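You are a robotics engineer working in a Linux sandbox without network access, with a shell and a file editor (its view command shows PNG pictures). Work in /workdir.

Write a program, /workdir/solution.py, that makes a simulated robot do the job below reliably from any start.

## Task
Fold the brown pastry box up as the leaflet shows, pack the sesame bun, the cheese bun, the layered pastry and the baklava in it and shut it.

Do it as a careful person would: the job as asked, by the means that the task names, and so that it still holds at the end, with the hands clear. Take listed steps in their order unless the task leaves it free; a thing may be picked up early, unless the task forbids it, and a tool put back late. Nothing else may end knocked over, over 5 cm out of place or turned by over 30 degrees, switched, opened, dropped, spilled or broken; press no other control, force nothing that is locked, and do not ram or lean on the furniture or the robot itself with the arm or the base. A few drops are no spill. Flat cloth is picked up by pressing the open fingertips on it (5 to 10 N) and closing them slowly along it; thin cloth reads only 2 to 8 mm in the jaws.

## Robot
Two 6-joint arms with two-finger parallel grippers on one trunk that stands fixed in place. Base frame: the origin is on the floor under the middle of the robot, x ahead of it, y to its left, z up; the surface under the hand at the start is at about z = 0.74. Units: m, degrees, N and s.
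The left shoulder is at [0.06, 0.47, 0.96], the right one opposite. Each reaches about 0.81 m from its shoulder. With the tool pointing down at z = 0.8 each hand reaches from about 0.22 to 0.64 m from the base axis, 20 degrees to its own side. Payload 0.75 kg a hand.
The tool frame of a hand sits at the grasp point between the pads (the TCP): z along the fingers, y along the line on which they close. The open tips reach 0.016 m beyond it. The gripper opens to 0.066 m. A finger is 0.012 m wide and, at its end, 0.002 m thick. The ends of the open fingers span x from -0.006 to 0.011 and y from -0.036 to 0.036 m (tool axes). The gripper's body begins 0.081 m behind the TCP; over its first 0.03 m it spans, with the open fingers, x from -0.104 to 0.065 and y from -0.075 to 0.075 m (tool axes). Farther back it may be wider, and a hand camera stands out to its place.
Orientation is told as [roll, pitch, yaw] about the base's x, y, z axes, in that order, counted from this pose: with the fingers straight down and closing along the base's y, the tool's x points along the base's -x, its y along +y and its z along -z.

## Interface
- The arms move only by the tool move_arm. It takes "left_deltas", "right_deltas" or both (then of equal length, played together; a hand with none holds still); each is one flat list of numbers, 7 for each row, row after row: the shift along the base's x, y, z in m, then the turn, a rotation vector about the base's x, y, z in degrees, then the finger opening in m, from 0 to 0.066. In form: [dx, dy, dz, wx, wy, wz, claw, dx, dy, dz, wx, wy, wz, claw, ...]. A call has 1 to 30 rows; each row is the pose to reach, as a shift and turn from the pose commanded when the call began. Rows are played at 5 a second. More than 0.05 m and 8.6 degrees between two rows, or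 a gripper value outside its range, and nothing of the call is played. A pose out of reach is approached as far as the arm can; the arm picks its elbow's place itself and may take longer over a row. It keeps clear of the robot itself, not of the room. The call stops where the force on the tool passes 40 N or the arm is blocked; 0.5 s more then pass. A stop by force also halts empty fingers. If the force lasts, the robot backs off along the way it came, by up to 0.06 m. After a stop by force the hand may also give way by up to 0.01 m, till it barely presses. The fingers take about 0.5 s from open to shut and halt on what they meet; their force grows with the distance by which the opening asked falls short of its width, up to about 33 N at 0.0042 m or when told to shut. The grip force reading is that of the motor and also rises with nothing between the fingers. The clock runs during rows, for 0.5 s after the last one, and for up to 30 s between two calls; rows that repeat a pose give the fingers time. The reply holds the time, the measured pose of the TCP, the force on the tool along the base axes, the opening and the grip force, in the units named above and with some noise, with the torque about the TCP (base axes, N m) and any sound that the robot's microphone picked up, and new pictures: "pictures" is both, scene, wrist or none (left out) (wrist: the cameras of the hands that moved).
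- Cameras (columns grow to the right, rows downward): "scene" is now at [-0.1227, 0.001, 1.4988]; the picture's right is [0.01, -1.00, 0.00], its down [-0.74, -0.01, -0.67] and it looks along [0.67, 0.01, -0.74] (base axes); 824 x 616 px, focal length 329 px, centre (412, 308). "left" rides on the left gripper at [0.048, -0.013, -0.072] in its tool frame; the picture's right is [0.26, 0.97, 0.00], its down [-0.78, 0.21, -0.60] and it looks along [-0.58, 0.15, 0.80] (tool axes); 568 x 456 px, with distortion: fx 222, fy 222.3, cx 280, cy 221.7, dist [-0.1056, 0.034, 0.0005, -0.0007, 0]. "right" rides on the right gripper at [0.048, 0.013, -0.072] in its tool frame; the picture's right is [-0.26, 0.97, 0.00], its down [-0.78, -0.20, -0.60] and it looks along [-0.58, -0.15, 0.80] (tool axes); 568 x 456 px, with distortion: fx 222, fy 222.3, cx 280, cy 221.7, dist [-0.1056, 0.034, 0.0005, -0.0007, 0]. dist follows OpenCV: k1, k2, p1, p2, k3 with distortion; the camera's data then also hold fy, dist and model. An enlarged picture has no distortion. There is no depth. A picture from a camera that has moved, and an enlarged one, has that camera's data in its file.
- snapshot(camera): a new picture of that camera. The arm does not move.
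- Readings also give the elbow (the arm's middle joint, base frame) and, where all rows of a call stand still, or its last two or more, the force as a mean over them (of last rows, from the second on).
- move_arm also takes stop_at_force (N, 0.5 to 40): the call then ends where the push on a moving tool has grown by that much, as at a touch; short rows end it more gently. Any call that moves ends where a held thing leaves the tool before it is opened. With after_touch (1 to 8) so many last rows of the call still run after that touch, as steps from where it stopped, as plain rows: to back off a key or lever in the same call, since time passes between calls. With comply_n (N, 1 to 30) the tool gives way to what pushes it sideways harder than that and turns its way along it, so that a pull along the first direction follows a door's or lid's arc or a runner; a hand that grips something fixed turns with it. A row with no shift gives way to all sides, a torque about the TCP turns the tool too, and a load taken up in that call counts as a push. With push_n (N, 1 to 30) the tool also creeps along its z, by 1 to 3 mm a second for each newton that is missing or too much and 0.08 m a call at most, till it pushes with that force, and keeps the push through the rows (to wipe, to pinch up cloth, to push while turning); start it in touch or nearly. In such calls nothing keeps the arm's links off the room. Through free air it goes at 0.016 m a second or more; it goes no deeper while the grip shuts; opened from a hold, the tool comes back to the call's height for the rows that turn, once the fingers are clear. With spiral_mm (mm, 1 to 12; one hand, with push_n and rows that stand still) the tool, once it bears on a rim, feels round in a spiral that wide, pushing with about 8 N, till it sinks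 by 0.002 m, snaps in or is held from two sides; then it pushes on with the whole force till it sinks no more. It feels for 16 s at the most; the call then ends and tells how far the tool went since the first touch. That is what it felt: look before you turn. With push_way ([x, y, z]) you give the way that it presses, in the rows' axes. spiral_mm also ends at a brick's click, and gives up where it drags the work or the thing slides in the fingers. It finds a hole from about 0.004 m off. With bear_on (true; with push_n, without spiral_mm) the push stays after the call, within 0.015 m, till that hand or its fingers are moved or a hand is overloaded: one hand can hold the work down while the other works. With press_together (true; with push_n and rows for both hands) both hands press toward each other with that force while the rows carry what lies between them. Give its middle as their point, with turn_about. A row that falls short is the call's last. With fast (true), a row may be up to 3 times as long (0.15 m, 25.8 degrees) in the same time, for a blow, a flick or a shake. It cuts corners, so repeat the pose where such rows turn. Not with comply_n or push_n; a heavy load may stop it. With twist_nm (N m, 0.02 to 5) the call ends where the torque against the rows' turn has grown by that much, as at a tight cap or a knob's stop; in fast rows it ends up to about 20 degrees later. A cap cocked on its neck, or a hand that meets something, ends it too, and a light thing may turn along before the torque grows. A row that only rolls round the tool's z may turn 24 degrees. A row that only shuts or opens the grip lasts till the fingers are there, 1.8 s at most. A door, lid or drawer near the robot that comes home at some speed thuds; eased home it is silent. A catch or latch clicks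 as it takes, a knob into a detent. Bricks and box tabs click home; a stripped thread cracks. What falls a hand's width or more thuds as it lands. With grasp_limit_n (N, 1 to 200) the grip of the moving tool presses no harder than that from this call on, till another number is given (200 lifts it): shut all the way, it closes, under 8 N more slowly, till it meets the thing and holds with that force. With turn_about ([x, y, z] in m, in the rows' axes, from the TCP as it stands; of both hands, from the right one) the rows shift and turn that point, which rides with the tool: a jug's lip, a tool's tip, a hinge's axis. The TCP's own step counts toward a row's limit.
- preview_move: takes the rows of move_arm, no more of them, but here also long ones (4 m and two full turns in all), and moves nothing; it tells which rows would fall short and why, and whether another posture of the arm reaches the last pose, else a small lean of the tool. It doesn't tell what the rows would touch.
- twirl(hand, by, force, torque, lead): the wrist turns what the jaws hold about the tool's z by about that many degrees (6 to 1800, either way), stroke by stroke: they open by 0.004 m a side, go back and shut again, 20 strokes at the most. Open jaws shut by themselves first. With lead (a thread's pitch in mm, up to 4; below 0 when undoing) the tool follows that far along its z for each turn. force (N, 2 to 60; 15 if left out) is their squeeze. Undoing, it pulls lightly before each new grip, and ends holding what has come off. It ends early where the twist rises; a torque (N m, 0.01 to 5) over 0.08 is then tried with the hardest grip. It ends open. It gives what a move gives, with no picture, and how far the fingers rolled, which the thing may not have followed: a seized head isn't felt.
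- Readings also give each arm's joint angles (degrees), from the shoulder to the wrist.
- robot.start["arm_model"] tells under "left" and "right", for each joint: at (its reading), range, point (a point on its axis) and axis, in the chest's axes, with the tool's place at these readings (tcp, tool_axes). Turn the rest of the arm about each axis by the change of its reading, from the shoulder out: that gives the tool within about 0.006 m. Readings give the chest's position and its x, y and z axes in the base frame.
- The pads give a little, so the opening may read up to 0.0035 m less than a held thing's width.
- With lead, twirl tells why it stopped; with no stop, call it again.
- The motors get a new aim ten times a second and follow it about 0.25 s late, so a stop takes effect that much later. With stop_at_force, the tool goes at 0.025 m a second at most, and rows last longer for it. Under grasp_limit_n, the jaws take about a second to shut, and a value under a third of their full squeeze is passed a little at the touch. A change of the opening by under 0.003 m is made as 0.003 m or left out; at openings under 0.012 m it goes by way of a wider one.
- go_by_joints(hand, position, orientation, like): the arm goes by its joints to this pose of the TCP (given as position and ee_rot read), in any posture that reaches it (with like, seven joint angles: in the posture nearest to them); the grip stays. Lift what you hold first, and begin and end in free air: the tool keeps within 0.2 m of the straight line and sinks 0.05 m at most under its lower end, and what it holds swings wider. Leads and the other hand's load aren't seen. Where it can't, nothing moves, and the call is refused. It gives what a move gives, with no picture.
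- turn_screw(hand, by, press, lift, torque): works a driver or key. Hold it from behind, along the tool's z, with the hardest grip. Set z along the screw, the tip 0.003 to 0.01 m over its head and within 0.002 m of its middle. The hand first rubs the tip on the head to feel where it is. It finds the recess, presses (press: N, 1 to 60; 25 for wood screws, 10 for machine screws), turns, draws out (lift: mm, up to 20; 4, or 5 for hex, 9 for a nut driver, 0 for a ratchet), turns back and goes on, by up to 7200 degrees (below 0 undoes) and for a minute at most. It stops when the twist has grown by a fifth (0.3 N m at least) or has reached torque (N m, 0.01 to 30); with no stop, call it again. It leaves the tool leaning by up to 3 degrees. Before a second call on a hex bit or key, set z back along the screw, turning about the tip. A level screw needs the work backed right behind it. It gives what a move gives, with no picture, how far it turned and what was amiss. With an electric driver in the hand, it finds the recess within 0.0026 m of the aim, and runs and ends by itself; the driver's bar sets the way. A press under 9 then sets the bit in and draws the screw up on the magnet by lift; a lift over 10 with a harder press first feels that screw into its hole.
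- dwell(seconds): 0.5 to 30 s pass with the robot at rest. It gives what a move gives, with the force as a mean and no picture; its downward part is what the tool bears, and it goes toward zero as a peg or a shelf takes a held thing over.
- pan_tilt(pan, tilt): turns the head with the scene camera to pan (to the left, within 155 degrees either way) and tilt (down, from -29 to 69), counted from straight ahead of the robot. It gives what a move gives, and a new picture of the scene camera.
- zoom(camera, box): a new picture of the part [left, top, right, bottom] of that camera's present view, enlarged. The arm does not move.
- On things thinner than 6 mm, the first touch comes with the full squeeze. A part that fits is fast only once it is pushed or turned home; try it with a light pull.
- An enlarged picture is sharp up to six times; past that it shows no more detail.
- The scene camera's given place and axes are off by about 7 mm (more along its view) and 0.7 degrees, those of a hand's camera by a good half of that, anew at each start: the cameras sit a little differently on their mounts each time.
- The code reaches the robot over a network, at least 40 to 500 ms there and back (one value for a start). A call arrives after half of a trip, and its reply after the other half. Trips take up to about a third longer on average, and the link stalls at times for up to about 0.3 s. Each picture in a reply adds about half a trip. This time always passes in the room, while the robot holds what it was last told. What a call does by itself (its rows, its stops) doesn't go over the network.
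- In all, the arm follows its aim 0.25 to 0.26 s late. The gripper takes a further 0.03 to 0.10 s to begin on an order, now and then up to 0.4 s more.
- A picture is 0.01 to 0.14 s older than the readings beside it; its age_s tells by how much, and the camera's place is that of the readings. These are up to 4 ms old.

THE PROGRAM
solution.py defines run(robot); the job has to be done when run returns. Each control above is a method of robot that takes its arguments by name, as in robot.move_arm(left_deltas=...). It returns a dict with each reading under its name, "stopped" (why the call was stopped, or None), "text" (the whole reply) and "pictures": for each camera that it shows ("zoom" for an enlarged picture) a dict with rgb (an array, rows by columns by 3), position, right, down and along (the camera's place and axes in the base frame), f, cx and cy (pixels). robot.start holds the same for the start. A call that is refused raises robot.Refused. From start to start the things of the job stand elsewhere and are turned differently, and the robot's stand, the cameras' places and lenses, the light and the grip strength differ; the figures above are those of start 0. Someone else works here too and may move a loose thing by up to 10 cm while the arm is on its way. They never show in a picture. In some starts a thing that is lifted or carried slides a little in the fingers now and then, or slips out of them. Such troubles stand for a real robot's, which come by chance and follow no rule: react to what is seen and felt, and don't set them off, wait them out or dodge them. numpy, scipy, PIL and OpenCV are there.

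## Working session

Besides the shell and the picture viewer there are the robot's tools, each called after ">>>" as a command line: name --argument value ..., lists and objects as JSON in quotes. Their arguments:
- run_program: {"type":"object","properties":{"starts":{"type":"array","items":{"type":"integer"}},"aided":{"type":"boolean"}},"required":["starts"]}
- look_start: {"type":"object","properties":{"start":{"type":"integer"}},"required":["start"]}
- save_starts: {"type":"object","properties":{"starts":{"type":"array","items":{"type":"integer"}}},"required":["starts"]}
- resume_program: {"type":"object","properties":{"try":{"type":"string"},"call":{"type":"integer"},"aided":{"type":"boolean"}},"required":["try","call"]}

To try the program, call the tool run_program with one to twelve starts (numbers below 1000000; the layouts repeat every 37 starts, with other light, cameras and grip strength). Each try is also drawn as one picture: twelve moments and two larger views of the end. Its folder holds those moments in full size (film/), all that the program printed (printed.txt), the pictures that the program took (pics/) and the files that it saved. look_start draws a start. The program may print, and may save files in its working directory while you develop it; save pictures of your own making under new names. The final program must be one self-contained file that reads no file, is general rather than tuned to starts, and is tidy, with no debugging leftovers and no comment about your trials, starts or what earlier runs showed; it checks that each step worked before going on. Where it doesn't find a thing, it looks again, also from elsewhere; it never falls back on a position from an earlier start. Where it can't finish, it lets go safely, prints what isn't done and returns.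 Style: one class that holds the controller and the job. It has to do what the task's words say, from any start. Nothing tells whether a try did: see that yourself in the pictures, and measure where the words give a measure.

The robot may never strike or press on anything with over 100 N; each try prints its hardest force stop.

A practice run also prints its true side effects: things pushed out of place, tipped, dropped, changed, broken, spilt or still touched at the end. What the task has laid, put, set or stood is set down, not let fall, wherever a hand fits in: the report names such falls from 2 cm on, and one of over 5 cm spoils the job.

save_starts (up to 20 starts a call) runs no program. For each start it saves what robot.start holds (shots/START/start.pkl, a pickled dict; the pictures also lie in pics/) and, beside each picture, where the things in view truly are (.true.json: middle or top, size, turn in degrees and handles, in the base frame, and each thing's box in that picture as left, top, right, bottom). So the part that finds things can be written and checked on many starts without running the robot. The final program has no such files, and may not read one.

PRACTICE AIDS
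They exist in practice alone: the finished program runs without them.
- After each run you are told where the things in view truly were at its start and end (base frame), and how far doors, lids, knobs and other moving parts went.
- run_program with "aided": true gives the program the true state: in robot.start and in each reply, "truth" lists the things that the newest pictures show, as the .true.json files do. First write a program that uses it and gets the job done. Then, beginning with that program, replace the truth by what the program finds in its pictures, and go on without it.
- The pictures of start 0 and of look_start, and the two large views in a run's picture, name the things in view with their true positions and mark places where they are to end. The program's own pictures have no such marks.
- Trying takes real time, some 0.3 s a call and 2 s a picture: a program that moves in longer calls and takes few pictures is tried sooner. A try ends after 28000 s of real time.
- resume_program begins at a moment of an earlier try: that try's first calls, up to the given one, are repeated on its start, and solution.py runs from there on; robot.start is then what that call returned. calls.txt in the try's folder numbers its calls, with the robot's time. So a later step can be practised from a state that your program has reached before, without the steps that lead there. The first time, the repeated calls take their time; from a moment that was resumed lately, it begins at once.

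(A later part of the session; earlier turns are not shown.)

```bash
cd /workdir && cat src/a_math.py src/b_pastry.py
```

```text
"""Folds the pastry box as its leaflet shows, packs the four pastries and shuts the lid.

The hands and cameras are first calibrated on the flat blank. After that a hinged model of the box is
fitted to the pictures after every step, and all motions are laid out in the box's frame: origin in the
middle of its floor, Y toward the lid, X toward the far side wall. Units are m, N and degrees; only
joint angles are in radians.
"""
import re
from types import SimpleNamespace

import cv2
import numpy as np
from scipy.ndimage import maximum_filter
from scipy.optimize import least_squares, minimize
from scipy.spatial.distance import cdist
from scipy.spatial.transform import Rotation

LEFT, RIGHT, SCENE = "left", "right", "scene"
MIRROR = {LEFT: -1, RIGHT: 1}
X, Y, Z = np.eye(3)
NONE = np.zeros(3)
TABLE = 0.74
PLATFORM_X, PLATFORM_Z = 0.18, 0.833      # front edge and top of the plate that carries the arms


# ---------------------------------------------------------------- geometry

def vec(*values):
    return np.array(values, float)


def unit(v):
    return np.asarray(v, float) / np.linalg.norm(v)


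def cos_sin(degrees):
    return np.cos(np.radians(degrees)), np.sin(np.radians(degrees))


def turn(rotvec):
    return Rotation.from_rotvec(rotvec, degrees=True).as_matrix()


def turn_between(to, start):
    return Rotation.from_matrix(to @ start.T).as_rotvec(degrees=True)


def about_y(a):
    return np.array([[np.cos(a), 0, np.sin(a)], [0, 1, 0], [-np.sin(a), 0, np.cos(a)]])


def about_z(a):
    return np.array([[np.cos(a), -np.sin(a), 0], [np.sin(a), np.cos(a), 0], [0, 0, 1]])


def tool_axes(along, closing):
    """Tool orientation with the fingers along one direction and closing as nearly as can be along another."""
    z = unit(along)
    y = unit(closing - z * (closing @ z))
    return np.column_stack([np.cross(y, z), y, z])


def rigid(R, p):
    T = np.eye(4)
    T[:3, :3], T[:3, 3] = R, p
    return T


def nudge(six):
    """Rigid motion given as a shift and a rotation vector."""
    return rigid(turn(six[3:]), six[:3])


def flat_pose(x, y, yaw):
    return rigid(turn(yaw * Z), vec(x, y, TABLE))


def yaw_of(pose):
    return np.degrees(np.arctan2(pose[1, 0], pose[0, 0]))


def place_of(pose):
    return vec(*pose[:2, 3], yaw_of(pose))


def apart(a, b):
    """How far two poses of the box lie apart, a turn counting as at the ends of the blank."""
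    x, y, yaw = place_of(np.linalg.inv(a) @ b)
    return max(np.hypot(x, y), np.radians(abs(yaw)) * 0.2)


def apply(T, points):
    return points @ T[:3, :3].T + T[:3, 3]


# ---------------------------------------------------------------- arm model

TOOL_DOWN = np.diag([-1.0, 1.0, -1.0])
UPPER_ARM, FOREARM, WRIST_TO_TCP = vec(0.06, 0, 0.3), 0.3, 0.1997
JOINT_RANGE = np.radians([[-175, 175], [-104, 70], [2, 178], [-175, 175], [-105, 126], [-175, 175]])
JOINT_FRICTION = np.radians([0.24, 0.03, 0.29, 0.1, 0.05, 0.27])    # lag behind the command
FRICTION_PER_SAG = vec(0, 0.53, 0.34, 0, 0, 0)                      # further lag under load
JOINT_SAG = np.radians([0, 2.64, 1.47, 5.71, 3.12, 0])              # per metre of the hand's lever
JOINT_STIFFNESS = vec(70, 250, 200, 60, 90, 10)                     # N m per radian
STIFFEST = 3000                                                     # N per metre, for a hand close to its shoulder
TIP_X, TIP_Z, TIP_HALF_WIDTH, TIP_THICKNESS = 0.003, 0.015, 0.005, 0.002
FULL_GAP = 0.066
CREEP = 1.2                                                         # way of a dragging fingertip per way of the card
HAND_CORNERS = np.array([(x, side * y, -behind) for side in (1, -1) for x, y, behind in (      # from the tip
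    (0.033, 0.075, 0.097), (-0.033, 0.075, 0.097), (0.065, 0.022, 0.088), (-0.104, 0.023, 0.105), (-0.104, 0.023, 0.16))])


def shoulder(hand):
    return vec(0.06, -0.47 * MIRROR[hand], 0.96)


def forward(hand, q):
    """TCP position and orientation at the given joint angles."""
    m = MIRROR[hand]
    waist = about_z(m * q[0])
    forearm = waist @ about_y(q[1] + q[2])
    R = forearm @ about_z(m * q[3]) @ about_y(q[4]) @ about_z(m * q[5])
    return shoulder(hand) + waist @ about_y(q[1]) @ UPPER_ARM + forearm[:, 2] * FOREARM + R[:, 2] * WRIST_TO_TCP, R


def inverse(hand, p, R, near=None):
    """Joint angles for a TCP pose, with the wrist as near as can be to a given posture; None if out of reach."""
    m = MIRROR[hand]
    wrist = p - R[:, 2] * WRIST_TO_TCP - shoulder(hand)
    upper, kink = np.linalg.norm(UPPER_ARM), np.arctan2(UPPER_ARM[0], UPPER_ARM[2])
    if np.linalg.norm(wrist) > upper + FOREARM:
        return None
    waist = np.arctan2(wrist[1], wrist[0])
    elbow = np.arccos((wrist @ wrist - upper ** 2 - FOREARM ** 2) / (2 * upper * FOREARM))
    pitch = np.arctan2(np.hypot(*wrist[:2]), wrist[2])
    pitch -= np.arctan2(FOREARM * np.sin(elbow), upper + FOREARM * np.cos(elbow))
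    M = (about_z(waist) @ about_y(pitch + elbow)).T @ R
    q = vec(m * waist, pitch - kink, elbow + kink, m * np.arctan2(M[1, 2], M[0, 2]),
            np.arccos(np.clip(M[2, 2], -1, 1)), m * np.arctan2(M[2, 1], -M[2, 0]))
    if near is None:
        return q
    flipped = q + [0, 0, 0, np.pi, -2 * q[4], np.pi]
    options = [near + (c - near + np.pi) % (2 * np.pi) - np.pi for c in (q, flipped)]
    return min(options, key=lambda c: np.abs(c - near).sum())


def wrist_reach(hand, tip, R):
    return np.linalg.norm(tip - R[:, 2] * (WRIST_TO_TCP + TIP_Z) - shoulder(hand), axis=-1).max()


def clear_of_platform(tip, R):
    corners = tip + HAND_CORNERS @ R.T
    return ((corners[:, 0] > PLATFORM_X + 0.015) | (corners[:, 2] > PLATFORM_Z + 0.02)).all()


def jacobian(hand, q, point):
    """Velocity of a point of the tool for each joint."""
    m = MIRROR[hand]
    waist = about_z(m * q[0])
    forearm = waist @ about_y(q[1] + q[2])
    p, R = forward(hand, q)
    base, wrist = shoulder(hand), p - R[:, 2] * WRIST_TO_TCP
    axes = [m * Z, waist[:, 1], waist[:, 1], m * forearm[:, 2], (forearm @ about_z(m * q[3]))[:, 1], m * R[:, 2]]
    pivots = [base, base, wrist - forearm[:, 2] * FOREARM, wrist, wrist, wrist]
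    return np.cross(axes, p + R @ point - np.array(pivots)).T


def sag(hand, q):
    return -JOINT_SAG * jacobian(hand, q, -0.12 * Z)[2]


# ---------------------------------------------------------------- box model

CARD = 0.003
SIDE_X, END_Y, EAR_Y, WALL = 0.0865, 0.0915, 0.0884, 0.053
LID_X, LID_START, LID_END = 0.083, 0.1445, 0.319
(FLOOR, FRONT, TOP, INNER, BACK, LID, FLAP), PANEL_COUNT = range(7), 15
SIDE, WING = {1: 7, -1: 8}, {1: 9, -1: 10}
EAR = {(1, -1): 11, (1, 1): 12, (-1, -1): 13, (-1, 1): 14}


def blank_panels():
    """For each panel: its parent, a point on its crease, the way it extends from there and its outline."""
    def mirrored(half):
        return half + [(-x, y) for x, y in half[::-1]]

    panels = {
        FLOOR: (None, (0, 0), (0, 0), mirrored([(SIDE_X, -END_Y), (SIDE_X, END_Y)])),
        FRONT: (FLOOR, (0, -END_Y), (0, -1), mirrored([(0.088, -END_Y), (0.088, -0.1445)])),
        TOP: (FRONT, (0, -0.1445), (0, -1), mirrored([(0.0845, -0.1445), (0.0845, -0.152)])),
        INNER: (TOP, (0, -0.152), (0, -1), mirrored([(0.0845, -0.152), (0.0815, -0.2035), (0.065, -0.2035),
                                                    (0.0635, -0.2065), (0.0325, -0.2065), (0.031, -0.2035)])),
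        BACK: (FLOOR, (0, END_Y), (0, 1), mirrored([(0.087, END_Y), (0.087, LID_START)])),
        LID: (BACK, (0, LID_START), (0, 1), mirrored([(LID_X, LID_START), (LID_X, LID_END)])),
        FLAP: (LID, (0, LID_END), (0, 1), mirrored([(0.0785, LID_END), (0.0665, 0.365)]))}
    side = [(SIDE_X, -EAR_Y), (0.14, -EAR_Y), (0.14, EAR_Y), (SIDE_X, EAR_Y)]
    wing = [(LID_X, 0.1513), (0.091, 0.153), (0.101, 0.16), (0.111, 0.17), (0.12, 0.184), (0.129, 0.201),
            (0.129, 0.2955), (LID_X, 0.313)]
    ear = [(0.0905, EAR_Y), (0.1385, EAR_Y), (0.1385, 0.129), (0.1295, 0.149), (0.0905, 0.149)]
    for e in (1, -1):
        panels[SIDE[e]] = (FLOOR, (e * SIDE_X, 0), (e, 0), [(e * x, y) for x, y in side])
        panels[WING[e]] = (LID, (e * LID_X, 0), (e, 0), [(e * x, y) for x, y in wing])
        for f in (1, -1):
            panels[EAR[e, f]] = (SIDE[e], (0, f * EAR_Y), (0, f), [(e * x, f * y) for x, y in ear])
    return [panels[i] for i in range(PANEL_COUNT)]


PANELS = blank_panels()
SLOTS = [[(e * x, y) for x, y in ((0.03, -0.0872), (0.0665, -0.0872), (0.0665, -0.0832), (0.03, -0.0832))]
         for e in (1, -1)]
OUTLINES = [(i, panel[3]) for i, panel in enumerate(PANELS)] + [(-1, slot) for slot in SLOTS]
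MAP_CORNER, MAP_SCALE = vec(-0.175, -0.25), 2000


def panel_map():
    labels = np.full((1300, 700), -1, np.int16)
    for i, outline in OUTLINES:
        corners = np.round((np.array(outline) - MAP_CORNER) * MAP_SCALE * 16 - 8).astype(np.int32)
        cv2.fillPoly(labels, [corners], i, shift=4)
    return labels


PANEL_MAP = panel_map()


def panel_at(xy):
    """The panel at points of the flat blank, -1 beside it."""
    cell = np.nan_to_num((xy - MAP_CORNER) * MAP_SCALE).astype(int)
    return PANEL_MAP[np.clip(cell[..., 1], 0, 1299), np.clip(cell[..., 0], 0, 699)]


def edge_samples():
    """Points along all cuts and creases of the blank."""
    rows = []
    for i, outline in OUTLINES:
        i, outline = max(i, FLOOR), np.array(outline)
        for a, b in zip(outline, np.roll(outline, -1, 0)):
            count, along = int(np.linalg.norm(b - a) / 0.005), unit(b - a)
            for share in (np.arange(count) + 0.5) / max(count, 1):
                p, out = a + (b - a) * share, vec(along[1], -along[0])
                out = out if panel_at(p - out * 0.001) == i else -out
                beyond = panel_at(p + out * 0.0007)
                if beyond < 0 or beyond == PANELS[i][0]:
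                    rows.append((*p, *along, *out, i, beyond >= 0))
    rows = np.array(rows)
    return SimpleNamespace(at=rows[:, :2], along=rows[:, 2:4], out=rows[:, 4:6], panel=rows[:, 6].astype(int),
                           crease=rows[:, 7] > 0)


EDGES = edge_samples()


def panel_poses(pose, folds):
    """For each panel the motion that takes its place in the flat blank (mid-card) to its present one."""
    poses = [pose @ rigid(np.eye(3), Z * CARD / 2)]
    for (parent, crease, way, _), angle in zip(PANELS[1:], folds[1:]):
        crease, way, (c, s) = vec(*crease, 0), vec(*way, 0), cos_sin(angle)
        R = np.eye(3) + (c - 1) * (np.outer(way, way) + np.outer(Z, Z)) + s * (np.outer(Z, way) - np.outer(way, Z))
        poses.append(poses[parent] @ rigid(R, crease - R @ crease))
    return np.array(poses)


def card_points(pose, folds):
    T = panel_poses(pose, folds)[EDGES.panel]
    return np.einsum("nij,nj->ni", T[:, :3, :2], EDGES.at) + T[:, :3, 3]


def angles_of(panel, low, high):
    """The states of one crease that a picture has to decide between."""
    return [{panel: angle} for angle in range(low, high + 1, 3)]


def lid_angles(low, high):
    """States of the back wall and the lid, with the lid between two angles to the table."""
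    return [{BACK: back, LID: rise - back} for rise in np.arange(low, high, 1.5) for back in range(0, 97, 6)
            if -8 <= rise - back <= max(45, rise - 60) and back >= rise - 96]


def front_angles(fronts, rolled):
    """States of the front wall and of the two creases that are rolled over it."""
    return [{FRONT: front, TOP: top, INNER: inner} for front in fronts for top, inner in rolled]


# ---------------------------------------------------------------- pictures

def make_view(picture):
    """A picture with its camera as the robot tells it, made ready for finding edges."""
    u, _, v = np.linalg.svd(np.array([picture["right"], picture["down"], picture["along"]], float).T)
    told = rigid(u @ v, picture["position"])
    rgb = np.ascontiguousarray(picture["rgb"][..., :3])
    log, red, lens = np.log(cv2.GaussianBlur(rgb.astype(np.float32), (0, 0), 0.8) + 12), rgb[..., 0], picture.get("dist")
    robot = np.maximum(patches((yellowness(log) < 0.27) & (red < 130), 7), patches(red < 50, 23))
    return SimpleNamespace(
        told=told, pose=told, rgb=rgb, log=log, black=patches(red < 36, 7), hidden=robot,
        focal=vec(picture["f"], picture.get("fy") or picture["f"]), centre=vec(picture["cx"], picture["cy"]) - 0.5,
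        lens=np.zeros(5) if lens is None else np.array(lens, float))


def patches(mask, width):
    """The parts of a mask that are at least so many pixels wide, with a margin."""
    return cv2.dilate(cv2.morphologyEx(mask.astype(np.float32), cv2.MORPH_OPEN, np.ones((width, width))), np.ones((9, 9)))


def project(view, points):
    d = (points - view.pose[:3, 3]) @ view.pose[:3, :3]
    depth = np.maximum(d[..., 2], 1e-3)
    x, y = d[..., 0] / depth, d[..., 1] / depth
    r = np.minimum(x * x + y * y, 4.0)
    k1, k2, p1, p2, k3 = view.lens
    radial = 1 + r * (k1 + r * (k2 + r * k3))
    bent = [x * radial + 2 * p1 * x * y + p2 * (r + 2 * x * x), y * radial + p1 * (r + 2 * y * y) + 2 * p2 * x * y]
    return np.stack(bent, -1) * view.focal + view.centre


def sample(image, pixels, outside=0):
    pixels = pixels.astype(np.float32)
    return cv2.remap(image, pixels[..., 0], pixels[..., 1], cv2.INTER_LINEAR,
                     borderMode=cv2.BORDER_CONSTANT, borderValue=outside)


def yellowness(log):
    return (log[..., 0] + log[..., 1]) / 2 - log[..., 2]


def contrast_of(step):
    """Strength of a step in log colour; a change of hue counts more than one of brightness."""
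    grey = step.mean(-1)
    return np.sqrt(grey ** 2 + 4 * ((step - grey[..., None]) ** 2).sum(-1))


def edge_points(view, poses):
    """Both corners of each card edge as the view shows them, and the edge's direction."""
    T = poses[EDGES.panel]
    at, along, out = (np.einsum("nij,nj->ni", T[:, :3, :2], a) for a in (EDGES.at, EDGES.along, EDGES.out))
    at = at + T[:, :3, 3]
    to_eye = view.pose[:3, 3] - at
    face = T[:, :3, 2] * np.sign((T[:, :3, 2] * to_eye).sum(1))[:, None] * CARD / 2
    return at + face, np.where(((out * to_eye).sum(1) > 0)[:, None], at - face, at + face), along


def in_sight(view, poses, points):
    """Which edge points lie before the camera with no other panel in between."""
    eye = view.pose[:3, 3]
    seen = (points - eye) @ view.pose[:3, 2] > 0.02
    for i, T in enumerate(poses):
        a, b = (points - T[:3, 3]) @ T[:3, :3], (eye - T[:3, 3]) @ T[:3, :3]
        share = a[:, 2] / (a[:, 2] - b[2] + 1e-12)
        crossing = a[:, :2] + (b[:2] - a[:, :2]) * np.clip(share, 0, 1)[:, None]
        seen &= ~((EDGES.panel != i) & (share > 0) & (share < 1) & (np.abs(a[:, 2]) > 0.002) & (panel_at(crossing) == i))
    return seen


def edge_contrast(view, pose, folds, reach):
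    """Contrast of the picture at each pixel offset across each visible edge point of the model."""
    poses = panel_poses(pose, folds)
    near, far, along = edge_points(view, poses)
    a, b = project(view, near), project(view, far)
    use = in_sight(view, poses, near) & (~EDGES.crease | (np.abs(folds[EDGES.panel]) > 25))
< truncated lines 359-379 >
...p.r_[spread, [fold_spread] * len(free)] ** -2.0
    x, information = np.zeros(len(prior)), np.diag(prior)
    hit, panel = np.zeros(0), np.zeros(0, int)

    def state(x):
        turned = folds.copy()
        turned[free] += x[6:]
        return rigid(turn(x[3:6]) @ pose[:3, :3], pose[:3, 3] + x[:3]), turned

    steps = np.r_[[1e-4] * 3, [0.02] * 3, [0.1] * len(free)]
    for reach in reaches:
        varied = [panel_poses(*state(x + step)) for step in np.diag(steps)]
        offsets, found = np.arange(-reach, reach + 1.0), []
        for view in views:
            index, a, normal, contrast = edge_contrast(view, *state(x), reach)
            merit = np.minimum(contrast, 0.3) * np.exp(-0.6 * (offsets / reach) ** 2) + contrast * 1e-3
            best = np.clip(merit.argmax(1), 1, 2 * reach - 1)
            before, peak, after = (contrast[np.arange(len(index)), best + k] for k in (-1, 0, 1))
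            miss = offsets[best] + np.clip((before - after) / np.minimum(before - 2 * peak + after, -1e-6) / 2, -0.5, 0.5)
            slopes = [((project(view, edge_points(view, p)[0][index]) - a) * normal).sum(1) for p in varied]
            found.append((np.array(slopes).T / steps, miss, np.clip((peak - 0.025) / 0.08, 0, 1), EDGES.panel[index]))
        J, miss, trust, panel = (np.concatenate(column) for column in zip(*found))
        change = np.zeros(len(x))
        for slack in (reach, reach / 2, reach / 3, reach / 3):
            weight = 0.25 * trust / (1 + ((miss - J @ change) / max(slack, 1)) ** 2) ** 2
            information = J.T @ (J * weight[:, None]) + np.diag(prior)
            change = np.linalg.solve(information, J.T @ (weight * miss) - prior * x)
        x = x + change
        hit = trust * (np.abs(miss - J @ change) < 1.5)
    fitted_pose, fitted_folds = state(x)
    return SimpleNamespace(pose=fitted_pose, folds=fitted_folds, covariance=np.linalg.inv(information),
                           hits=hit.sum(), quality=hit.sum() / max(len(hit), 20),
                           panel_quality=(np.bincount(panel, hit, PANEL_COUNT) + 2) / (np.bincount(panel, None, PANEL_COUNT) + 2))


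def support(views, pose, folds):
    """How much of the model's outline meets an edge in the pictures beyond chance; edges that coincide count once."""
    total = 0
    for view in views:
        _, pixels, _, contrast = edge_contrast(view, pose, folds, 2)
        crowd = np.exp(-cdist(pixels, pixels, "sqeuclidean") / 40).sum(1)
        total += ((np.clip((contrast.max(1, initial=0) - 0.025) / 0.08, 0, 1) - 0.4) / crowd).sum()
    return total


def with_angles(folds, angles):
    folds = folds.copy()
    folds[list(angles)] = list(angles.values())
    return folds


def fit_on_table(views, pose, folds, free=(), reaches=(8, 5, 3, 3)):
    fit = fit_box(views, pose, folds, (0.01, 0.01, 1e-4, 0.01, 0.01, 3), free, reaches=reaches)
    fit.pose = flat_pose(*place_of(fit.pose))
    return fit


def fit_place(views, pose, folds):
    """The card has so many parallel edges that the fit is also tried a little to each side."""
    fit = fit_on_table(views, pose, folds, reaches=(20, 12, 8, 5, 3, 3))
    others = [fit_on_table(views, fit.pose @ rigid(np.eye(3), 0.008 * way), folds) for way in (X, -X, Y, -Y)]
    return max([fit] + others, key=lambda fit: fit.hits)


def creases_in(questions):
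    return sorted({panel for states in questions for panel in states[0]})


def sure_part(folds, questions):
    """The model without the panels that hang on the creases in question."""
    return with_angles(folds, dict.fromkeys(creases_in(questions), np.nan))


def best_answers(views, pose, folds, states, count):
    """The best of the states that differ clearly from one another."""
    best = []
    for tried in sorted((with_angles(folds, state) for state in states), key=lambda tried: -support(views, pose, tried)):
        if len(best) < count and all(np.nanmax(np.abs(tried - other)) > 14 for other in best):
            best.append(tried)
    return best


def fit_state(views, pose, folds, questions):
    """Fits the place, then the creases: from what is expected, unless other answers to the questions are clearly better."""
    sure = sure_part(folds, questions)
    fit = fit_place(views, pose, sure)
    if not questions:
        return fit
    pose, asked = fit.pose, creases_in(questions)
    answers = best_answers(views, pose, sure, questions[0], 3)
    for states in questions[1:]:
        answers = [best_answers(views, pose, answer, states, 1)[0] for answer in answers]
    fits = [fit_on_table(views, pose, start, asked) for start in [folds] + answers]
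    return max(fits, key=lambda fit: support(views, fit.pose, fit.folds) + 20 * fit.panel_quality[asked].min() + 5 * (fit is fits[0]))


def top_view(view, image, xs, ys, height=0.0):
    """The image as seen from straight above, rows along x and columns along y."""
    x, y = np.meshgrid(xs, ys, indexing="ij")
    return sample(image, project(view, np.stack([x, y, np.full(x.shape, TABLE + height)], -1)))


def edge_maps(view, hidden, middle, span, cell, rating):
    """The table seen from above, rated as an edge of each of 24 directions from the colours to its left and right."""
    xs, ys = (np.arange(-span, span, cell) + x for x in middle[:2])
    seen = cv2.erode(top_view(view, 1 - hidden, xs, ys), np.ones((5, 5))) > 0.5
    sides = [cv2.GaussianBlur(top_view(view, view.log, xs - s * cell, ys + c * cell), (0, 0), 0.7)
             for c, s in zip(*cos_sin(np.arange(0, 360, 15)))]
    edges = [cv2.dilate(edge * seen, np.ones((3, 3))) for edge in rating(np.array(sides), np.roll(sides, 12, 0))]
    return SimpleNamespace(edges=edges, seen=seen, corner=(xs[0], ys[0]), cell=cell, eye=view.pose[:3, 3])


def edge_votes(maps, points, ways, shifts):
    """For each shift along x and y, how well edge points with their directions meet the edges in the maps."""
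    votes = np.zeros((len(shifts), len(shifts)))
    for ray, way in zip(points - maps.eye, ways):
        scale, way = (TABLE - maps.eye[2]) / min(ray[2], -0.01), way - ray * way[2] / min(ray[2], -0.01)
        rows, columns = (np.round((maps.eye[k] + (ray[k] + shifts) * scale - maps.corner[k]) / maps.cell).astype(int)
                         for k in (0, 1))
        edge = maps.edges[round(np.degrees(np.arctan2(way[1], way[0])) / 15) % 24]
        votes += edge.take(rows, 0, mode="clip").take(columns, 1, mode="clip")
    return votes


def card_edge_rating(left, right):
    across = contrast_of(left - right)
    return np.clip((across - np.roll(across, 6, 0)) / 0.08, 0, 1)


def search_box(view, pose, folds, span, yaws):
    """Shifts and turns the model over the table and gives the poses that meet most edges of the picture."""
    maps = edge_maps(view, view.hidden, pose[:3, 3], span + 0.45, 0.003, card_edge_rating)
    maps.edges = [(edge - cv2.blur(edge, (21, 21))) * maps.seen for edge in maps.edges]
    shifts, found = np.arange(-span, span, 0.006), []
    for yaw in yaws:
        turned = rigid(turn(yaw * Z) @ pose[:3, :3], pose[:3, 3])
        poses = panel_poses(turned, folds)
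        points, _, along = edge_points(view, poses)
        use = np.flatnonzero(in_sight(view, poses, points) & (~EDGES.crease | (np.abs(folds[EDGES.panel]) > 25)))[::2]
        votes = edge_votes(maps, points[use], along[use], shifts)
        i, j = np.unravel_index(votes.argmax(), votes.shape)
        found.append((votes[i, j], rigid(turned[:3, :3], turned[:3, 3] + vec(shifts[i], shifts[j], 0))))
    return [place for _, place in sorted(found, key=lambda item: -item[0])[:4]]


def free_room(view, blank):
    """A map of the distance from the grey and white things that share the table with the blank, below 0 within them."""
    cell = 0.004
    xs, ys = np.arange(PLATFORM_X + 0.06, 0.85, cell), np.arange(-0.5, 0.75, cell)
    yellow, seen = top_view(view, yellowness(view.log), xs, ys), top_view(view, 1 - view.black, xs, ys) > 0.5
    on_blank = panel_at((np.stack(np.meshgrid(xs, ys, indexing="ij"), -1) - blank[:2, 3]) @ blank[:2, :2]) >= 0
    seen &= cv2.dilate(on_blank.astype(np.uint8), np.ones((5, 5))) == 0
    grey = cv2.morphologyEx((seen & (yellow < 0.45 * np.median(yellow[seen]))).astype(np.uint8), cv2.MORPH_OPEN, np.ones((2, 2)))
    taken = np.zeros_like(grey)
    for contour in cv2.findContours(grey, cv2.RETR_EXTERNAL, cv2.CHAIN_APPROX_SIMPLE)[0]:
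        hull = cv2.convexHull(contour)
        if 0.004 / cell ** 2 < cv2.contourArea(hull) < 2.5 * cv2.contourArea(contour):
            cv2.fillConvexPoly(taken, hull, 1)
    outside, inside = (cv2.distanceTransform(mask, cv2.DIST_L2, 5) for mask in (1 - taken, taken))
    return SimpleNamespace(distance=np.minimum(outside - inside, 25) * np.float32(cell), corner=(ys[0], xs[0]), cell=cell)


def front_edge(view):
    """The x at which the table ends toward the robot or passes out of sight: there the picture turns dark."""
    xs = np.arange(0.46, PLATFORM_X, -0.002)
    light = np.percentile(top_view(view, view.rgb[..., 0], xs, np.arange(-0.3, 0.6, 0.004)), 30, axis=1)
    return xs[40:][np.argmax(np.r_[light[40:-1] < 0.65 * np.median(light[:40]), True])]


def room_at(room, points):
    return sample(room.distance, ((points[:, 1::-1] - room.corner) / room.cell)[None], 1)[0]


# ---------------------------------------------------------------- pastries

PASTRY_BASE = 0.003                       # pan and card lift a pastry by about as much


def pastry_kind(name, width, length, height, domed):
    """A convex model: a dome on an oval or a block, with its length along y."""
    if domed:
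        c, s = cos_sin(np.arange(0, 360, 15))
        rings = ((0.04, 0.71), (0.11, 0.93), (0.19, 1.0), (0.47, 0.95), (0.71, 0.81), (0.89, 0.58), (0.99, 0.25))
        points = np.vstack([np.c_[c * radius, s * radius, np.full(len(c), 2 * z)] for z, radius in rings])
    else:
        points = np.array([(x, y, z) for x in (-1, 1) for y in (-1, 1) for z in (0, 2)])
    return SimpleNamespace(name=name, width=width, length=length, height=height,
                           points=points * (width / 2, length / 2, height / 2) + PASTRY_BASE * Z)


BUN = pastry_kind("bun", 0.053, 0.069, 0.031, True)
LAYERED = pastry_kind("layered pastry", 0.046, 0.056, 0.027, False)
BAKLAVA = pastry_kind("baklava", 0.038, 0.048, 0.025, False)
PLACES_IN_BOX = ((BUN, vec(0.031, 0.029)), (BUN, vec(-0.031, -0.031)), (LAYERED, vec(-0.033, 0.039)), (BAKLAVA, vec(0.037, -0.037)))


def colour_cast(view):
    """The tint of a camera, as it shows on the greyest parts of a wide picture."""
    colours = view.log[view.rgb[..., 1] > 70]
    order = np.argsort(yellowness(colours))
    grey = np.median(colours[order[len(order) // 50:len(order) // 10]], 0)
    return np.clip(grey - grey.mean(), -0.12, 0.12)


def pastry_edge_rating(inside, outside):
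    """From 0 to 1: a pastry has a sharp outline and nothing grey within it, whereas its pan is grey."""
    warm_inside, warm_outside = (np.clip((yellowness(side) - 0.1) / 0.15, 0, 1) for side in (inside, outside))
    return warm_inside * (0.75 * np.tanh(contrast_of(inside - outside) / 0.3) + 0.25 * (1 - warm_outside))


def pastry_outline(view, kind, place, count=60):
    """Points along the outline that a pastry at (x, y, yaw, lift) shows to the view, and their directions."""
    points = apply(flat_pose(*place[:3]), kind.points) + place[3] * Z
    hull = cv2.convexHull(project(view, points).astype(np.float32), returnPoints=False)[:, 0]
    ring = points[np.r_[hull, hull[0]]]
    run = np.r_[0, np.cumsum(np.linalg.norm(np.diff(project(view, ring), axis=0), axis=1))]
    outline = np.column_stack([np.interp(np.linspace(0, run[-1], count, endpoint=False), run, column) for column in ring.T])
    return outline, np.roll(outline, 1, 0) - np.roll(outline, -1, 0)


def pastry_match(view, kind, place):
    points, _ = pastry_outline(view, kind, place)
    outline = project(view, points)
    outward = (np.roll(outline, -1, 0) - np.roll(outline, 1, 0))[:, ::-1] * (1, -1)
    outward *= view.focal[0] / np.linalg.norm(points[0] - view.pose[:3, 3]) / (np.linalg.norm(outward, axis=1)[:, None] + 1e-9)
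    offsets = outward * vec(0.0007, 0.0015, 0.003)[:, None, None]
    match = pastry_edge_rating(sample(view.log, outline - offsets), sample(view.log, outline + offsets))
    return np.where(sample(view.black, outline + offsets, 1) > 0.01, 0.35, match).mean()


def colours_on(view, place):
    grid = np.arange(-0.018, 0.018, 0.001)
    return top_view(view, view.log, place[0] + grid, place[1] + grid, 0.022 + place[3])


def shows_green(view, place):
    """The baklava alone has green in it."""
    log = colours_on(view, place)
    return ((log[..., 1] - log[..., 0] > 0.04) & (yellowness(log) > 0.2)).mean() > 0.015


def fit_pastry(view, kind, place):
    steps = np.diag([0.001, 0.001, 3, 0])[:3]
    for size in (3, 1):
        result = minimize(lambda change: -pastry_match(view, kind, place + change @ steps), NONE, method="Nelder-Mead",
                          options=dict(initial_simplex=np.vstack([NONE, np.eye(3) * size]), xatol=0.2, fatol=0.002))
        place = place + result.x @ steps
    return SimpleNamespace(kind=kind, xy=place[:2], yaw=place[2], lift=place[3], match=-result.fun,
                           redness=np.mean(colours_on(view, place) @ vec(1, -1, 0)))


def find_pastries(view, middle, span, lift=0.0):
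    """All that looks like a pastry within span of a point, the best first; lift is its height over the table."""
    maps, shifts = edge_maps(view, view.black, middle, span + 0.13, 0.002, pastry_edge_rating), np.arange(-span, span, 0.002)
    yaws, fits = np.arange(0, 180, 10), []
    for kind in (BUN, LAYERED, BAKLAVA):
        votes = np.array([edge_votes(maps, *pastry_outline(view, kind, (*middle[:2], yaw, lift)), shifts) for yaw in yaws])
        peaks = np.argwhere(votes == maximum_filter(votes, (7, 5, 5), mode="wrap"))
        peaks = peaks[np.argsort(-votes[tuple(peaks.T)])[:150]]
        places = [vec(middle[0] + shifts[i], middle[1] + shifts[j], yaws[k], lift) for k, i, j in peaks]
        places = [place for place in places if shows_green(view, place) == (kind is BAKLAVA)]
        places.sort(key=lambda place: -pastry_match(view, kind, place))
        fits += [fit_pastry(view, kind, place) for place in places[:12]]
    found = []
    for fit in sorted(fits, key=lambda fit: -fit.match):
        if fit.match > 0.55 and all(np.linalg.norm(fit.xy - other.xy) > 0.035 for other in found):
            found.append(fit)
    return found


def find_again(view, pastry):
    """The pastry in a close view, also if it has come to lie on something; None if it is not there."""
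    fits = []
    for lift in np.arange(0, 0.033, 0.004):
        if all(fit.match < 0.85 for fit in fits):
            fits += [fit for fit in find_pastries(view, pastry.xy, 0.035, lift) if fit.kind is pastry.kind]
    return max(fits, key=lambda fit: fit.match - 3 * fit.lift, default=None)
```

```bash
cd /workdir && cat src/c_ctrl.py
```

```text
class Setback(Exception):
    """A step did not go as planned."""


class PastryBoxJob:
    """Drives both arms in calibrated coordinates and does the job."""

    def __init__(self, robot):
        self.robot = robot
        self.reading = dict(robot.start)
        self.head = robot.start["pictures"][SCENE]
        self.joint_offset = {hand: np.zeros(6) for hand in MIRROR}
        self.mount = {camera: np.zeros(6) for camera in (LEFT, RIGHT, SCENE)}
        self.box, self.folds, self.questions = None, np.zeros(PANEL_COUNT), ()
        self.room, self.edge, self.clicks, self.locked = None, None, 0, False
        self.packed, self.unfinished_carries = [], 0
        self.hands = {hand: SimpleNamespace(finger=0, lag=np.zeros(6), push=NONE) for hand in MIRROR}
        for hand, state in self.hands.items():
            self.take_up(hand)
            state.sent = state.sent[0], TOOL_DOWN

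    # ------------------------------------------------------------ motion

    def call(self, control, **arguments):
        try:
            reply = getattr(self.robot, control)(**arguments)
        except self.robot.Refused as refusal:
            raise Setback(f"{control} was refused: {refusal}") from None
        self.reading.update(reply)
        self.clicks += sum(line.count("click") for line in reply["text"].splitlines() if "heard" in line)
        return reply

    def told_pose(self, hand):
        R = Rotation.from_euler("xyz", self.reading[hand + "_ee_rot"], degrees=True).as_matrix() @ TOOL_DOWN
        return np.array(self.reading[hand + "_position"]), R

    def joints(self, hand):
        coarse = np.radians(self.reading[hand + "_joint angles"])[[0, 1, 3, 4, 5, 6]]
        q = inverse(hand, *self.told_pose(hand), coarse)
        return coarse if q is None else q

    def gap(self, hand):
        return self.reading[hand + "_grip_width"]

    def tip_in_tool(self, hand, gap):
        """The steered point: the end of one finger's inner face, or midway between the two."""
        return vec(TIP_X, self.hands[hand].finger * gap / 2, TIP_Z)

    def tip(self, hand):
        p, R = forward(hand, self.joints(hand) + self.joint_offset[hand])
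        return p + R @ self.tip_in_tool(hand, self.gap(hand))

    def miss(self, hand):
        """How far the tip is from where it was sent."""
        return self.tip(hand) - self.hands[hand].p

    def steer_finger(self, hand, finger):
        state = self.hands[hand]
        state.p = state.p + state.R[:, 1] * (finger - state.finger) * state.gap / 2
        state.finger = finger

    def resting_command(self, hand):
        """The command that keeps the hand where it is; the robot falls back on it after a stop."""
        q = self.joints(hand)
        return forward(hand, q if self.pressing(hand) else q - 0.85 * sag(hand, q))

    def pressing(self, hand):
        return self.hands[hand].push[2] < -8

    def take_up(self, hand, sent=None):
        """Goes on from where the hand is."""
        state = self.hands[hand]
        state.sent = sent or self.resting_command(hand)
        state.p, state.R = self.tip(hand), forward(hand, self.joints(hand) + self.joint_offset[hand])[1]
        state.q, state.gap, state.push = self.joints(hand), self.gap(hand), NONE

    def posture(self, hand, p, R, gap, near=None):
        """Joint readings that put the tip at p, None if the arm has none."""
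        q = inverse(hand, p - R @ self.tip_in_tool(hand, gap), R, near)
        if q is None:
            return None
        q = q - self.joint_offset[hand]
        return q if ((q > JOINT_RANGE[:, 0]) & (q < JOINT_RANGE[:, 1])).all() else None

    def eased(self, hand, p, R, gap):
        """The orientation, leaned toward the shoulder if the arm cannot reach p otherwise."""
        axis = unit(np.cross(R[:, 2], p - shoulder(hand)))
        for angle in range(0, 40, 2):
            tried = turn(axis * angle) @ R
            if wrist_reach(hand, p, tried) < 0.595 and self.posture(hand, p, tried, gap) is not None:
                return tried
        return R

    def spread_out(self, paths, step, twist):
        """Fills the paths in with small steps, the same number for each hand."""
        keys = ("p", "R", "gap", "push")
        rows = {hand: [{key: getattr(self.hands[hand], key) for key in keys}] for hand in paths}
        for k in range(max(map(len, paths.values()))):
            legs = {hand: (rows[hand][-1], {**rows[hand][-1], **path[min(k, len(path) - 1)]})
                    for hand, path in paths.items()}
            count = max(max(np.linalg.norm(b["p"] - a["p"]) / step, np.linalg.norm(turn_between(b["R"], a["R"])) / twist)
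                        for a, b in legs.values())
            count = max(1, int(np.ceil(count - 1e-6)))
            for hand, (a, b) in legs.items():
                for share in np.arange(1, count + 1) / count:
                    row = {key: a[key] * (1 - share) + b[key] * share for key in ("p", "gap", "push")}
                    rows[hand].append({**row, "R": turn(turn_between(b["R"], a["R"]) * share) @ a["R"]})
        return {hand: path[1:] for hand, path in rows.items()}

    def commands(self, hand, rows):
        """Poses to command so that the soft joints reach the rows and press with the rows' push."""
        state, out = self.hands[hand], []
        last, lag = state.q, state.lag
        for row in rows:
            q = self.posture(hand, row["p"], row["R"], row["gap"], last)
            if q is None or row["p"][2] < TABLE - 0.006:
                raise Setback(f"the {hand} hand cannot go to {np.round(row['p'], 3)}")
            lag, last = np.clip(lag + (q - last) / np.radians(0.25), -1, 1), q
            give = jacobian(hand, q, self.tip_in_tool(hand, row["gap"])).T @ row["push"] / JOINT_STIFFNESS
            droop = sag(hand, q)
            lead = (JOINT_FRICTION + FRICTION_PER_SAG * np.abs(droop)) * lag
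            out.append((*forward(hand, q - droop + lead + give), row["gap"]))
        return out, dict(rows[-1], q=last, lag=lag)

    def move(self, paths, step=0.03, twist=7, hold=0, **options):
        """Moves the hands along lists of waypoints, each with any of p, R, gap and push, and stays hold rows."""
        paths = {hand: [path] if isinstance(path, dict) else path for hand, path in paths.items()}
        rows = {hand: path + path[-1:] * hold for hand, path in self.spread_out(paths, step, twist).items()}
        planned = {hand: self.commands(hand, path) for hand, path in rows.items()}
        reply = self.play([dict(zip(rows, poses)) for poses in zip(*(poses for poses, _ in planned.values()))], **options)
        for hand, (_, reached) in planned.items():
            vars(self.hands[hand]).update(reached)
        return reply

    def within_limits(self, goals):
        """The commands with more of them in between wherever a step is longer than the robot allows."""
        rows = [{hand: self.hands[hand].sent for hand in goals[0]}]
        for goal in goals:
            legs = {hand: (p, R, goal[hand][0] - p, turn_between(goal[hand][1], R)) for hand, (p, R, *_) in rows[-1].items()}
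            count = 1 + int(max(max(np.linalg.norm(leg[2]) / 0.048, np.linalg.norm(leg[3]) / 8.3) for leg in legs.values()))
            rows += [{hand: (p + shift * share, turn(twist * share) @ R, goal[hand][2])
                      for hand, (p, R, shift, twist) in legs.items()} for share in np.arange(1, count + 1) / count]
        return rows[1:]

    def play(self, goals, pictures=None, carrying=False, **options):
        """Sends the commands; card that slips from between the fingers halts the robot but is no reason to end."""
        while goals:
            goals = self.within_limits(goals)
            batch, goals = goals[:30], goals[30:]
            for hand in batch[0]:
                p0, R0 = self.hands[hand].sent
                options[hand + "_deltas"] = [float(x) for p, R, gap in (row[hand] for row in batch)
                                             for x in (*(p - p0), *turn_between(R, R0), np.clip(gap, 0, FULL_GAP))]
            if pictures and not goals:
                options["pictures"] = pictures
            reply = self.call("move_arm", **options)
            slipped = re.search(r"row (\d+).*left the tool", reply["stopped"] or "")
            if slipped and not carrying:
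                resting = {hand: (*state.sent, state.gap) for hand, state in self.hands.items()}
                goals = [{**resting, **row} for row in batch[int(slipped[1]) - 1:] + goals]
                for hand, state in self.hands.items():
                    state.sent = self.resting_command(hand)
            elif reply["stopped"]:
                for hand in MIRROR:
                    self.take_up(hand)
                raise Setback(f"the arm was stopped: {reply['stopped']}")
            else:
                for hand, (p, R, _) in batch[-1].items():
                    self.hands[hand].sent = p, R
                if max(map(float, re.findall(r"short by ([\d.]+) m", reply["text"])), default=0) > 0.008:
                    for hand in batch[-1]:
                        self.take_up(hand, self.hands[hand].sent)
                    raise Setback("the arm fell short")
        return reply

    def settle(self, hand):
        """In free air: where the hand comes to rest shows how far the robot's commanded pose is from the one on record."""
        state = self.hands[hand]
        (p, R), (goal, axes) = self.told_pose(hand), forward(hand, state.q)
        gain = 1 if np.linalg.norm(p - goal) > 0.003 else 0.5
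        state.sent = state.sent[0] + gain * (p - goal), turn(gain * turn_between(R, axes)) @ state.sent[1]

    def travel(self, goals, hold=1, **options):
        """Long moves through free air, evenly in the joints and never lower than their ends."""
        paths = {}
        for hand, goal in goals.items():
            state = self.hands[hand]
            goal = {"R": state.R, "gap": state.gap, **goal}
            q = self.posture(hand, goal["p"], goal["R"], goal["gap"])
            if q is None:
                raise Setback(f"the {hand} hand cannot reach {np.round(goal['p'], 3)}")
            paths[hand] = []
            count = 2 + int(np.abs(q - state.q).max() / np.radians(7))
            for share in np.arange(1, count + 1) / count:
                p, R = forward(hand, state.q + (q - state.q) * share + self.joint_offset[hand])
                p = p + R @ self.tip_in_tool(hand, goal["gap"])
                p[2] = max(p[2], min(state.p[2], goal["p"][2]))
                paths[hand].append(dict(p=p, R=R, gap=goal["gap"], push=NONE))
        reply = self.move(paths, step=0.047, twist=8.2, hold=hold, **options)
        for hand in goals:
            self.settle(hand)
        return reply

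    def clear_height(self, hand):
        """The height at which a hand passes over all that is on its side of the table."""
        card = card_points(self.box, self.folds) if self.box is not None else np.zeros((1, 3))
        near = card[:, 2] if hand == LEFT else card[card[:, 1] < card[:, 1].min() + 0.18, 2]
        return max(TABLE + 0.1, near.max() + 0.04)

    def lift(self, *hands):
        """Takes the hands straight up, with the jaws a little open so that no card comes along."""
        paths = {}
        for hand in hands:
            state = self.hands[hand]
            up, gap = vec(*state.p[:2], max(state.p[2], self.clear_height(hand))), max(state.gap, 0.012)
            paths[hand] = [dict(push=NONE), dict(p=up, R=self.eased(hand, up, state.R, gap), gap=gap)]
        self.move(paths)

    def park(self, *hands):
        """Takes the hands out of the way and out of the head camera's view of the work."""
        spots = {hand: vec(0.3, -0.52 * MIRROR[hand], TABLE + 0.29) for hand in hands}
        hands = [hand for hand in hands if np.linalg.norm(self.hands[hand].p - spots[hand]) > 0.04]
        low = [hand for hand in hands if self.hands[hand].p[2] < self.clear_height(hand) - 0.005]
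        if low:
            self.lift(*low)
        for hand in hands:
            self.steer_finger(hand, 0)
        if hands:
            self.travel({hand: dict(p=spots[hand], R=self.leaning(0, 0, 45, False)) for hand in hands})

    def let_go(self):
        """Frees both hands from whatever they hold or press on, the upper one first, and parks them."""
        for hand, state in sorted(self.hands.items(), key=lambda item: -item[1].p[2]):
            for back in (0.03, 0.0, 0.0):
                try:
                    if state.p[2] < self.clear_height(hand):
                        self.steer_finger(hand, 0)
                        opened = min(FULL_GAP, max(state.gap, self.gap(hand) + 0.014))
                        self.move({hand: [dict(push=NONE), dict(gap=opened), {}, dict(p=state.p - back * state.R[:, 2])]})
                    self.park(hand)
                    break
                except Setback:
                    continue

    # ------------------------------------------------------------ the box's frame

    def at(self, x, y, z=0.0):
        return apply(self.box, vec(x, y, z))

    def way(self, x, y, z=0.0):
        return self.box[:3, :3] @ vec(x, y, z)

    def in_box(self, p):
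        return (p - self.box[:3, 3]) @ self.box[:3, :3]

    def leaning(self, to_x, to_y, facing, in_box=True):
        """Tool orientation with the wrist leaning toward X and Y and the hand's camera facing a bearing."""
        c, s = cos_sin(facing)
        R = tool_axes(-vec(*np.tan(np.radians([to_x, to_y])), 1), vec(-s, c, 0))
        return self.box[:3, :3] @ R if in_box else R

    def reaching(self, hand, points, facing, lean=(0, 0), reach=0.575):
        """The orientation with the least added lean toward the shoulder that brings all points within reach."""
        toward = unit((shoulder(hand) - np.mean(points, 0))[:2]) @ self.box[:2, :2]
        for extra in np.arange(0, 0.7, 0.025):
            R = self.leaning(*np.degrees(np.arctan(np.tan(np.radians(lean)) + extra * toward)), facing)
            if wrist_reach(hand, np.array(points), R) < reach:
                return R
        raise Setback(f"the box is out of the {hand} hand's reach")

    def tip_clearance(self, hand, R):
        """How far the lowest corner of the fingertip lies below the steered point."""
        finger = self.hands[hand].finger
        thickness = abs(R[2, 1]) if finger == 0 else max(0, -finger * R[2, 1])
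        return abs(R[2, 0]) * TIP_HALF_WIDTH + thickness * TIP_THICKNESS

    # ------------------------------------------------------------ seeing

    def camera_pose(self, view, joint_offset, mount):
        pose = view.told @ nudge(mount)
        if view.camera == SCENE:
            return pose
        true, told = (rigid(*forward(view.camera, view.q + offset)[::-1]) for offset in (joint_offset, 0))
        return true @ np.linalg.inv(told) @ pose

    def view(self, camera, picture):
        view = make_view(picture)
        view.camera, view.q = camera, None if camera == SCENE else self.joints(camera)
        view.pose = self.camera_pose(view, self.joint_offset.get(camera), self.mount[camera])
        return view

    def hand_view(self, hand):
        return self.view(hand, self.call("snapshot", camera=hand)["pictures"][hand])

    def scene_view(self, points):
        """An enlarged picture of the head camera that shows all the points."""
        head = self.view(SCENE, self.head)
        pixels, size = project(head, points), np.array(head.rgb.shape[1::-1])
        half = np.minimum(((pixels.max(0) - pixels.min(0)) / size).max() / 2 * size + 12, size / 2)
        middle = np.clip((pixels.max(0) + pixels.min(0)) / 2, half, size - half)
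        window = [int(x) for x in (*(middle - half), *(middle + half))]
        return self.view(SCENE, self.call("zoom", camera=SCENE, box=window)["pictures"]["zoom"])

    def area_view(self, middle, span):
        return self.scene_view(np.array([(middle[0] + x, middle[1] + y, TABLE) for x in (-span, span) for y in (-span, span)]))

    def box_view(self, questions=()):
        states = [{}] + [states[k] for states in questions for k in (0, len(states) // 2, -1)]
        return self.scene_view(np.vstack([card_points(self.box, with_angles(self.folds, state)) for state in states]))

    def turn_head(self, pan=8, tilt=54):
        self.head = self.call("pan_tilt", pan=pan, tilt=tilt)["pictures"][SCENE]
        return self.view(SCENE, self.head)

    def find_blank(self):
        """Finds the flat blank anywhere on the table and returns a close view of it with the fit."""
        for pan, tilt in ((8, 54), (25, 45), (-15, 45)):
            view = self.turn_head(pan, tilt)
            fits = [fit_box([view], pose, self.folds, (0.01, 0.01, 0.01, 0.5, 0.5, 3), reaches=(6, 4, 3, 3))
                    for pose in search_box(view, flat_pose(0.45, 0.1, 0), self.folds, 0.42, range(-90, 91, 2))]
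            self.box = max(fits, key=lambda fit: fit.hits).pose
            view = self.box_view()
            fit = fit_box([view], self.box, self.folds, (0.02, 0.02, 0.02, 2, 2, 3))
            if fit.quality > 0.6:
                self.box = flat_pose(*place_of(fit.pose))
                return view, fit
        raise Setback("the flat box is not in sight")

    def look(self, *questions, hands=()):
        """Brings the box's place up to date, and its creases as far as they are asked about."""
        views = [self.box_view(questions)] + [self.hand_view(hand) for hand in hands]
        fit = fit_state(views, self.box, self.folds, questions)
        if fit.quality < 0.66:
            wide = self.area_view(self.at(0, 0.05), 0.4)
            models = [self.folds] + [sure_part(self.folds, questions)] * bool(questions)
            found = max((fit_on_table([wide], pose, model) for model in models
                         for pose in search_box(wide, self.box, model, 0.15, range(-44, 45, 2))), key=lambda fit: fit.hits)
            if apart(found.pose, fit.pose) > 0.003:
                self.box = found.pose
                views[0] = self.box_view(questions)
                fit = max(fit, fit_state(views, self.box, self.folds, questions), key=lambda fit: fit.quality)
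        if fit.quality < 0.45:
            raise Setback("the box is not in sight")
        self.box, self.folds = fit.pose, fit.folds
        return fit

    # ------------------------------------------------------------ calibration

    def calibrate(self):
        """Finds the joints' offsets and the cameras' places from pictures of the blank in several postures."""
        postures = {LEFT: [(0, 0, 90), (-25, 0, 45), (20, 0, 0), (0, 30, -30), (0, 0, -90), (0, -20, 10)],
                    RIGHT: [(-10, -25, 90), (0, -5, 80), (-30, -10, 55), (-20, -35, 35), (15, -20, 5), (-5, -30, -25)]}
        self.park(LEFT, RIGHT)
        view, fit = self.find_blank()
        shots = [self.measure_shot(view, fit)]
        for hand, over in ((LEFT, -0.03), (RIGHT, -0.13)):
            for to_x, to_y, facing in postures[hand]:
                R, p = self.leaning(to_x, to_y, facing, False), self.at(0, over, 0.13)
                p[0] = np.clip(p[0], 0.33, 0.40)
                while wrist_reach(hand, p, R) > 0.575:
                    p[1] -= 0.01 * MIRROR[hand]
                reply = self.travel({hand: dict(p=p, R=R, gap=FULL_GAP)}, hold=2, pictures="wrist")
                view = self.view(hand, reply["pictures"][hand])
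                fit = self.fit_loosely(view, self.tip(hand))
                if fit.quality > 0.74 and fit.hits > 60:
                    shots.append(self.measure_shot(view, fit))
                    self.solve_calibration(shots)
            self.park(hand)
            if sum(shot.view.camera == hand for shot in shots) < 4:
                raise Setback(f"the {hand} hand's camera does not see the flat box")
            before = self.box
            self.look()
            if apart(before, self.box) > 0.006:
                raise Setback("the flat box has been moved")
        head = self.view(SCENE, self.head)
        self.room, self.edge = free_room(head, self.box), front_edge(head)

    def fit_loosely(self, view, tip):
        """Fits the blank to a picture of a hand whose pose may be some degrees and centimetres off."""
        best, places = None, [self.box] + search_box(view, self.box, self.folds, 0.05, range(-8, 9, 2))
        tilts = [turn(sign * 3 * axis) for axis in (X, Y, Z) for sign in (1, -1)]
        for start in places + [rigid(tilt, tip - tilt @ tip) @ place for tilt in tilts for place in places[:2]]:
            fit = fit_box([view], start, self.folds, (0.02, 0.02, 0.02, 6, 6, 6), reaches=(20, 14, 10, 7, 5, 3, 3))
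            if best is None or fit.hits > best.hits:
                best = fit
            if best.quality > 0.9:
                break
        return best

    @staticmethod
    def measure_shot(view, fit):
        """The blank's pose before the camera, with weights that allow for what the model leaves out."""
        lever = np.radians(np.cross(np.eye(3), fit.pose[:3, 3] - view.pose[:3, 3]).T)
        carry = np.block([[np.eye(3), lever], [np.zeros((3, 3)), np.eye(3)]])
        covariance = fit.covariance + carry @ np.diag([0.0004] * 3 + [0.1 * (view.camera != SCENE)] * 3) ** 2 @ carry.T
        return SimpleNamespace(view=view, seen=fit.pose, then=view.pose, weights=np.linalg.inv(np.linalg.cholesky(covariance)))

    def solve_calibration(self, shots):
        joint_spread = np.radians([0.6, 0.8, 0.8, 2.2, 2.2, 2.2])
        hand_spread, scene_spread = [0.003] * 3 + [0.35] * 3, [0.006, 0.006, 0.01, 0.6, 0.6, 0.6]
        spread = np.r_[joint_spread, joint_spread, hand_spread, hand_spread, scene_spread]

        def unpack(x):
            parts = (x[:30] * spread).reshape(5, 6)
            return (dict(zip((LEFT, RIGHT), parts)), dict(zip((LEFT, RIGHT, SCENE), parts[2:])),
                    self.box @ nudge(vec(x[30] / 100, x[31] / 100, 0, 0, 0, x[32])))

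        def misfit(x):
            offsets, mounts, box = unpack(x)
            out = [x[:30]]
            for shot in shots:
                camera = shot.view.camera
                seen = shot.then @ np.linalg.inv(self.camera_pose(shot.view, offsets.get(camera), mounts[camera])) @ box
                out.append(shot.weights @ np.r_[seen[:3, 3] - shot.seen[:3, 3], turn_between(seen[:3, :3], shot.seen[:3, :3])])
            return np.concatenate(out)

        solution = least_squares(misfit, np.zeros(33), loss="soft_l1", f_scale=2)
        self.joint_offset, self.mount, self.box = unpack(solution.x)
        for hand, state in self.hands.items():
            self.take_up(hand, state.sent)
        return solution
```

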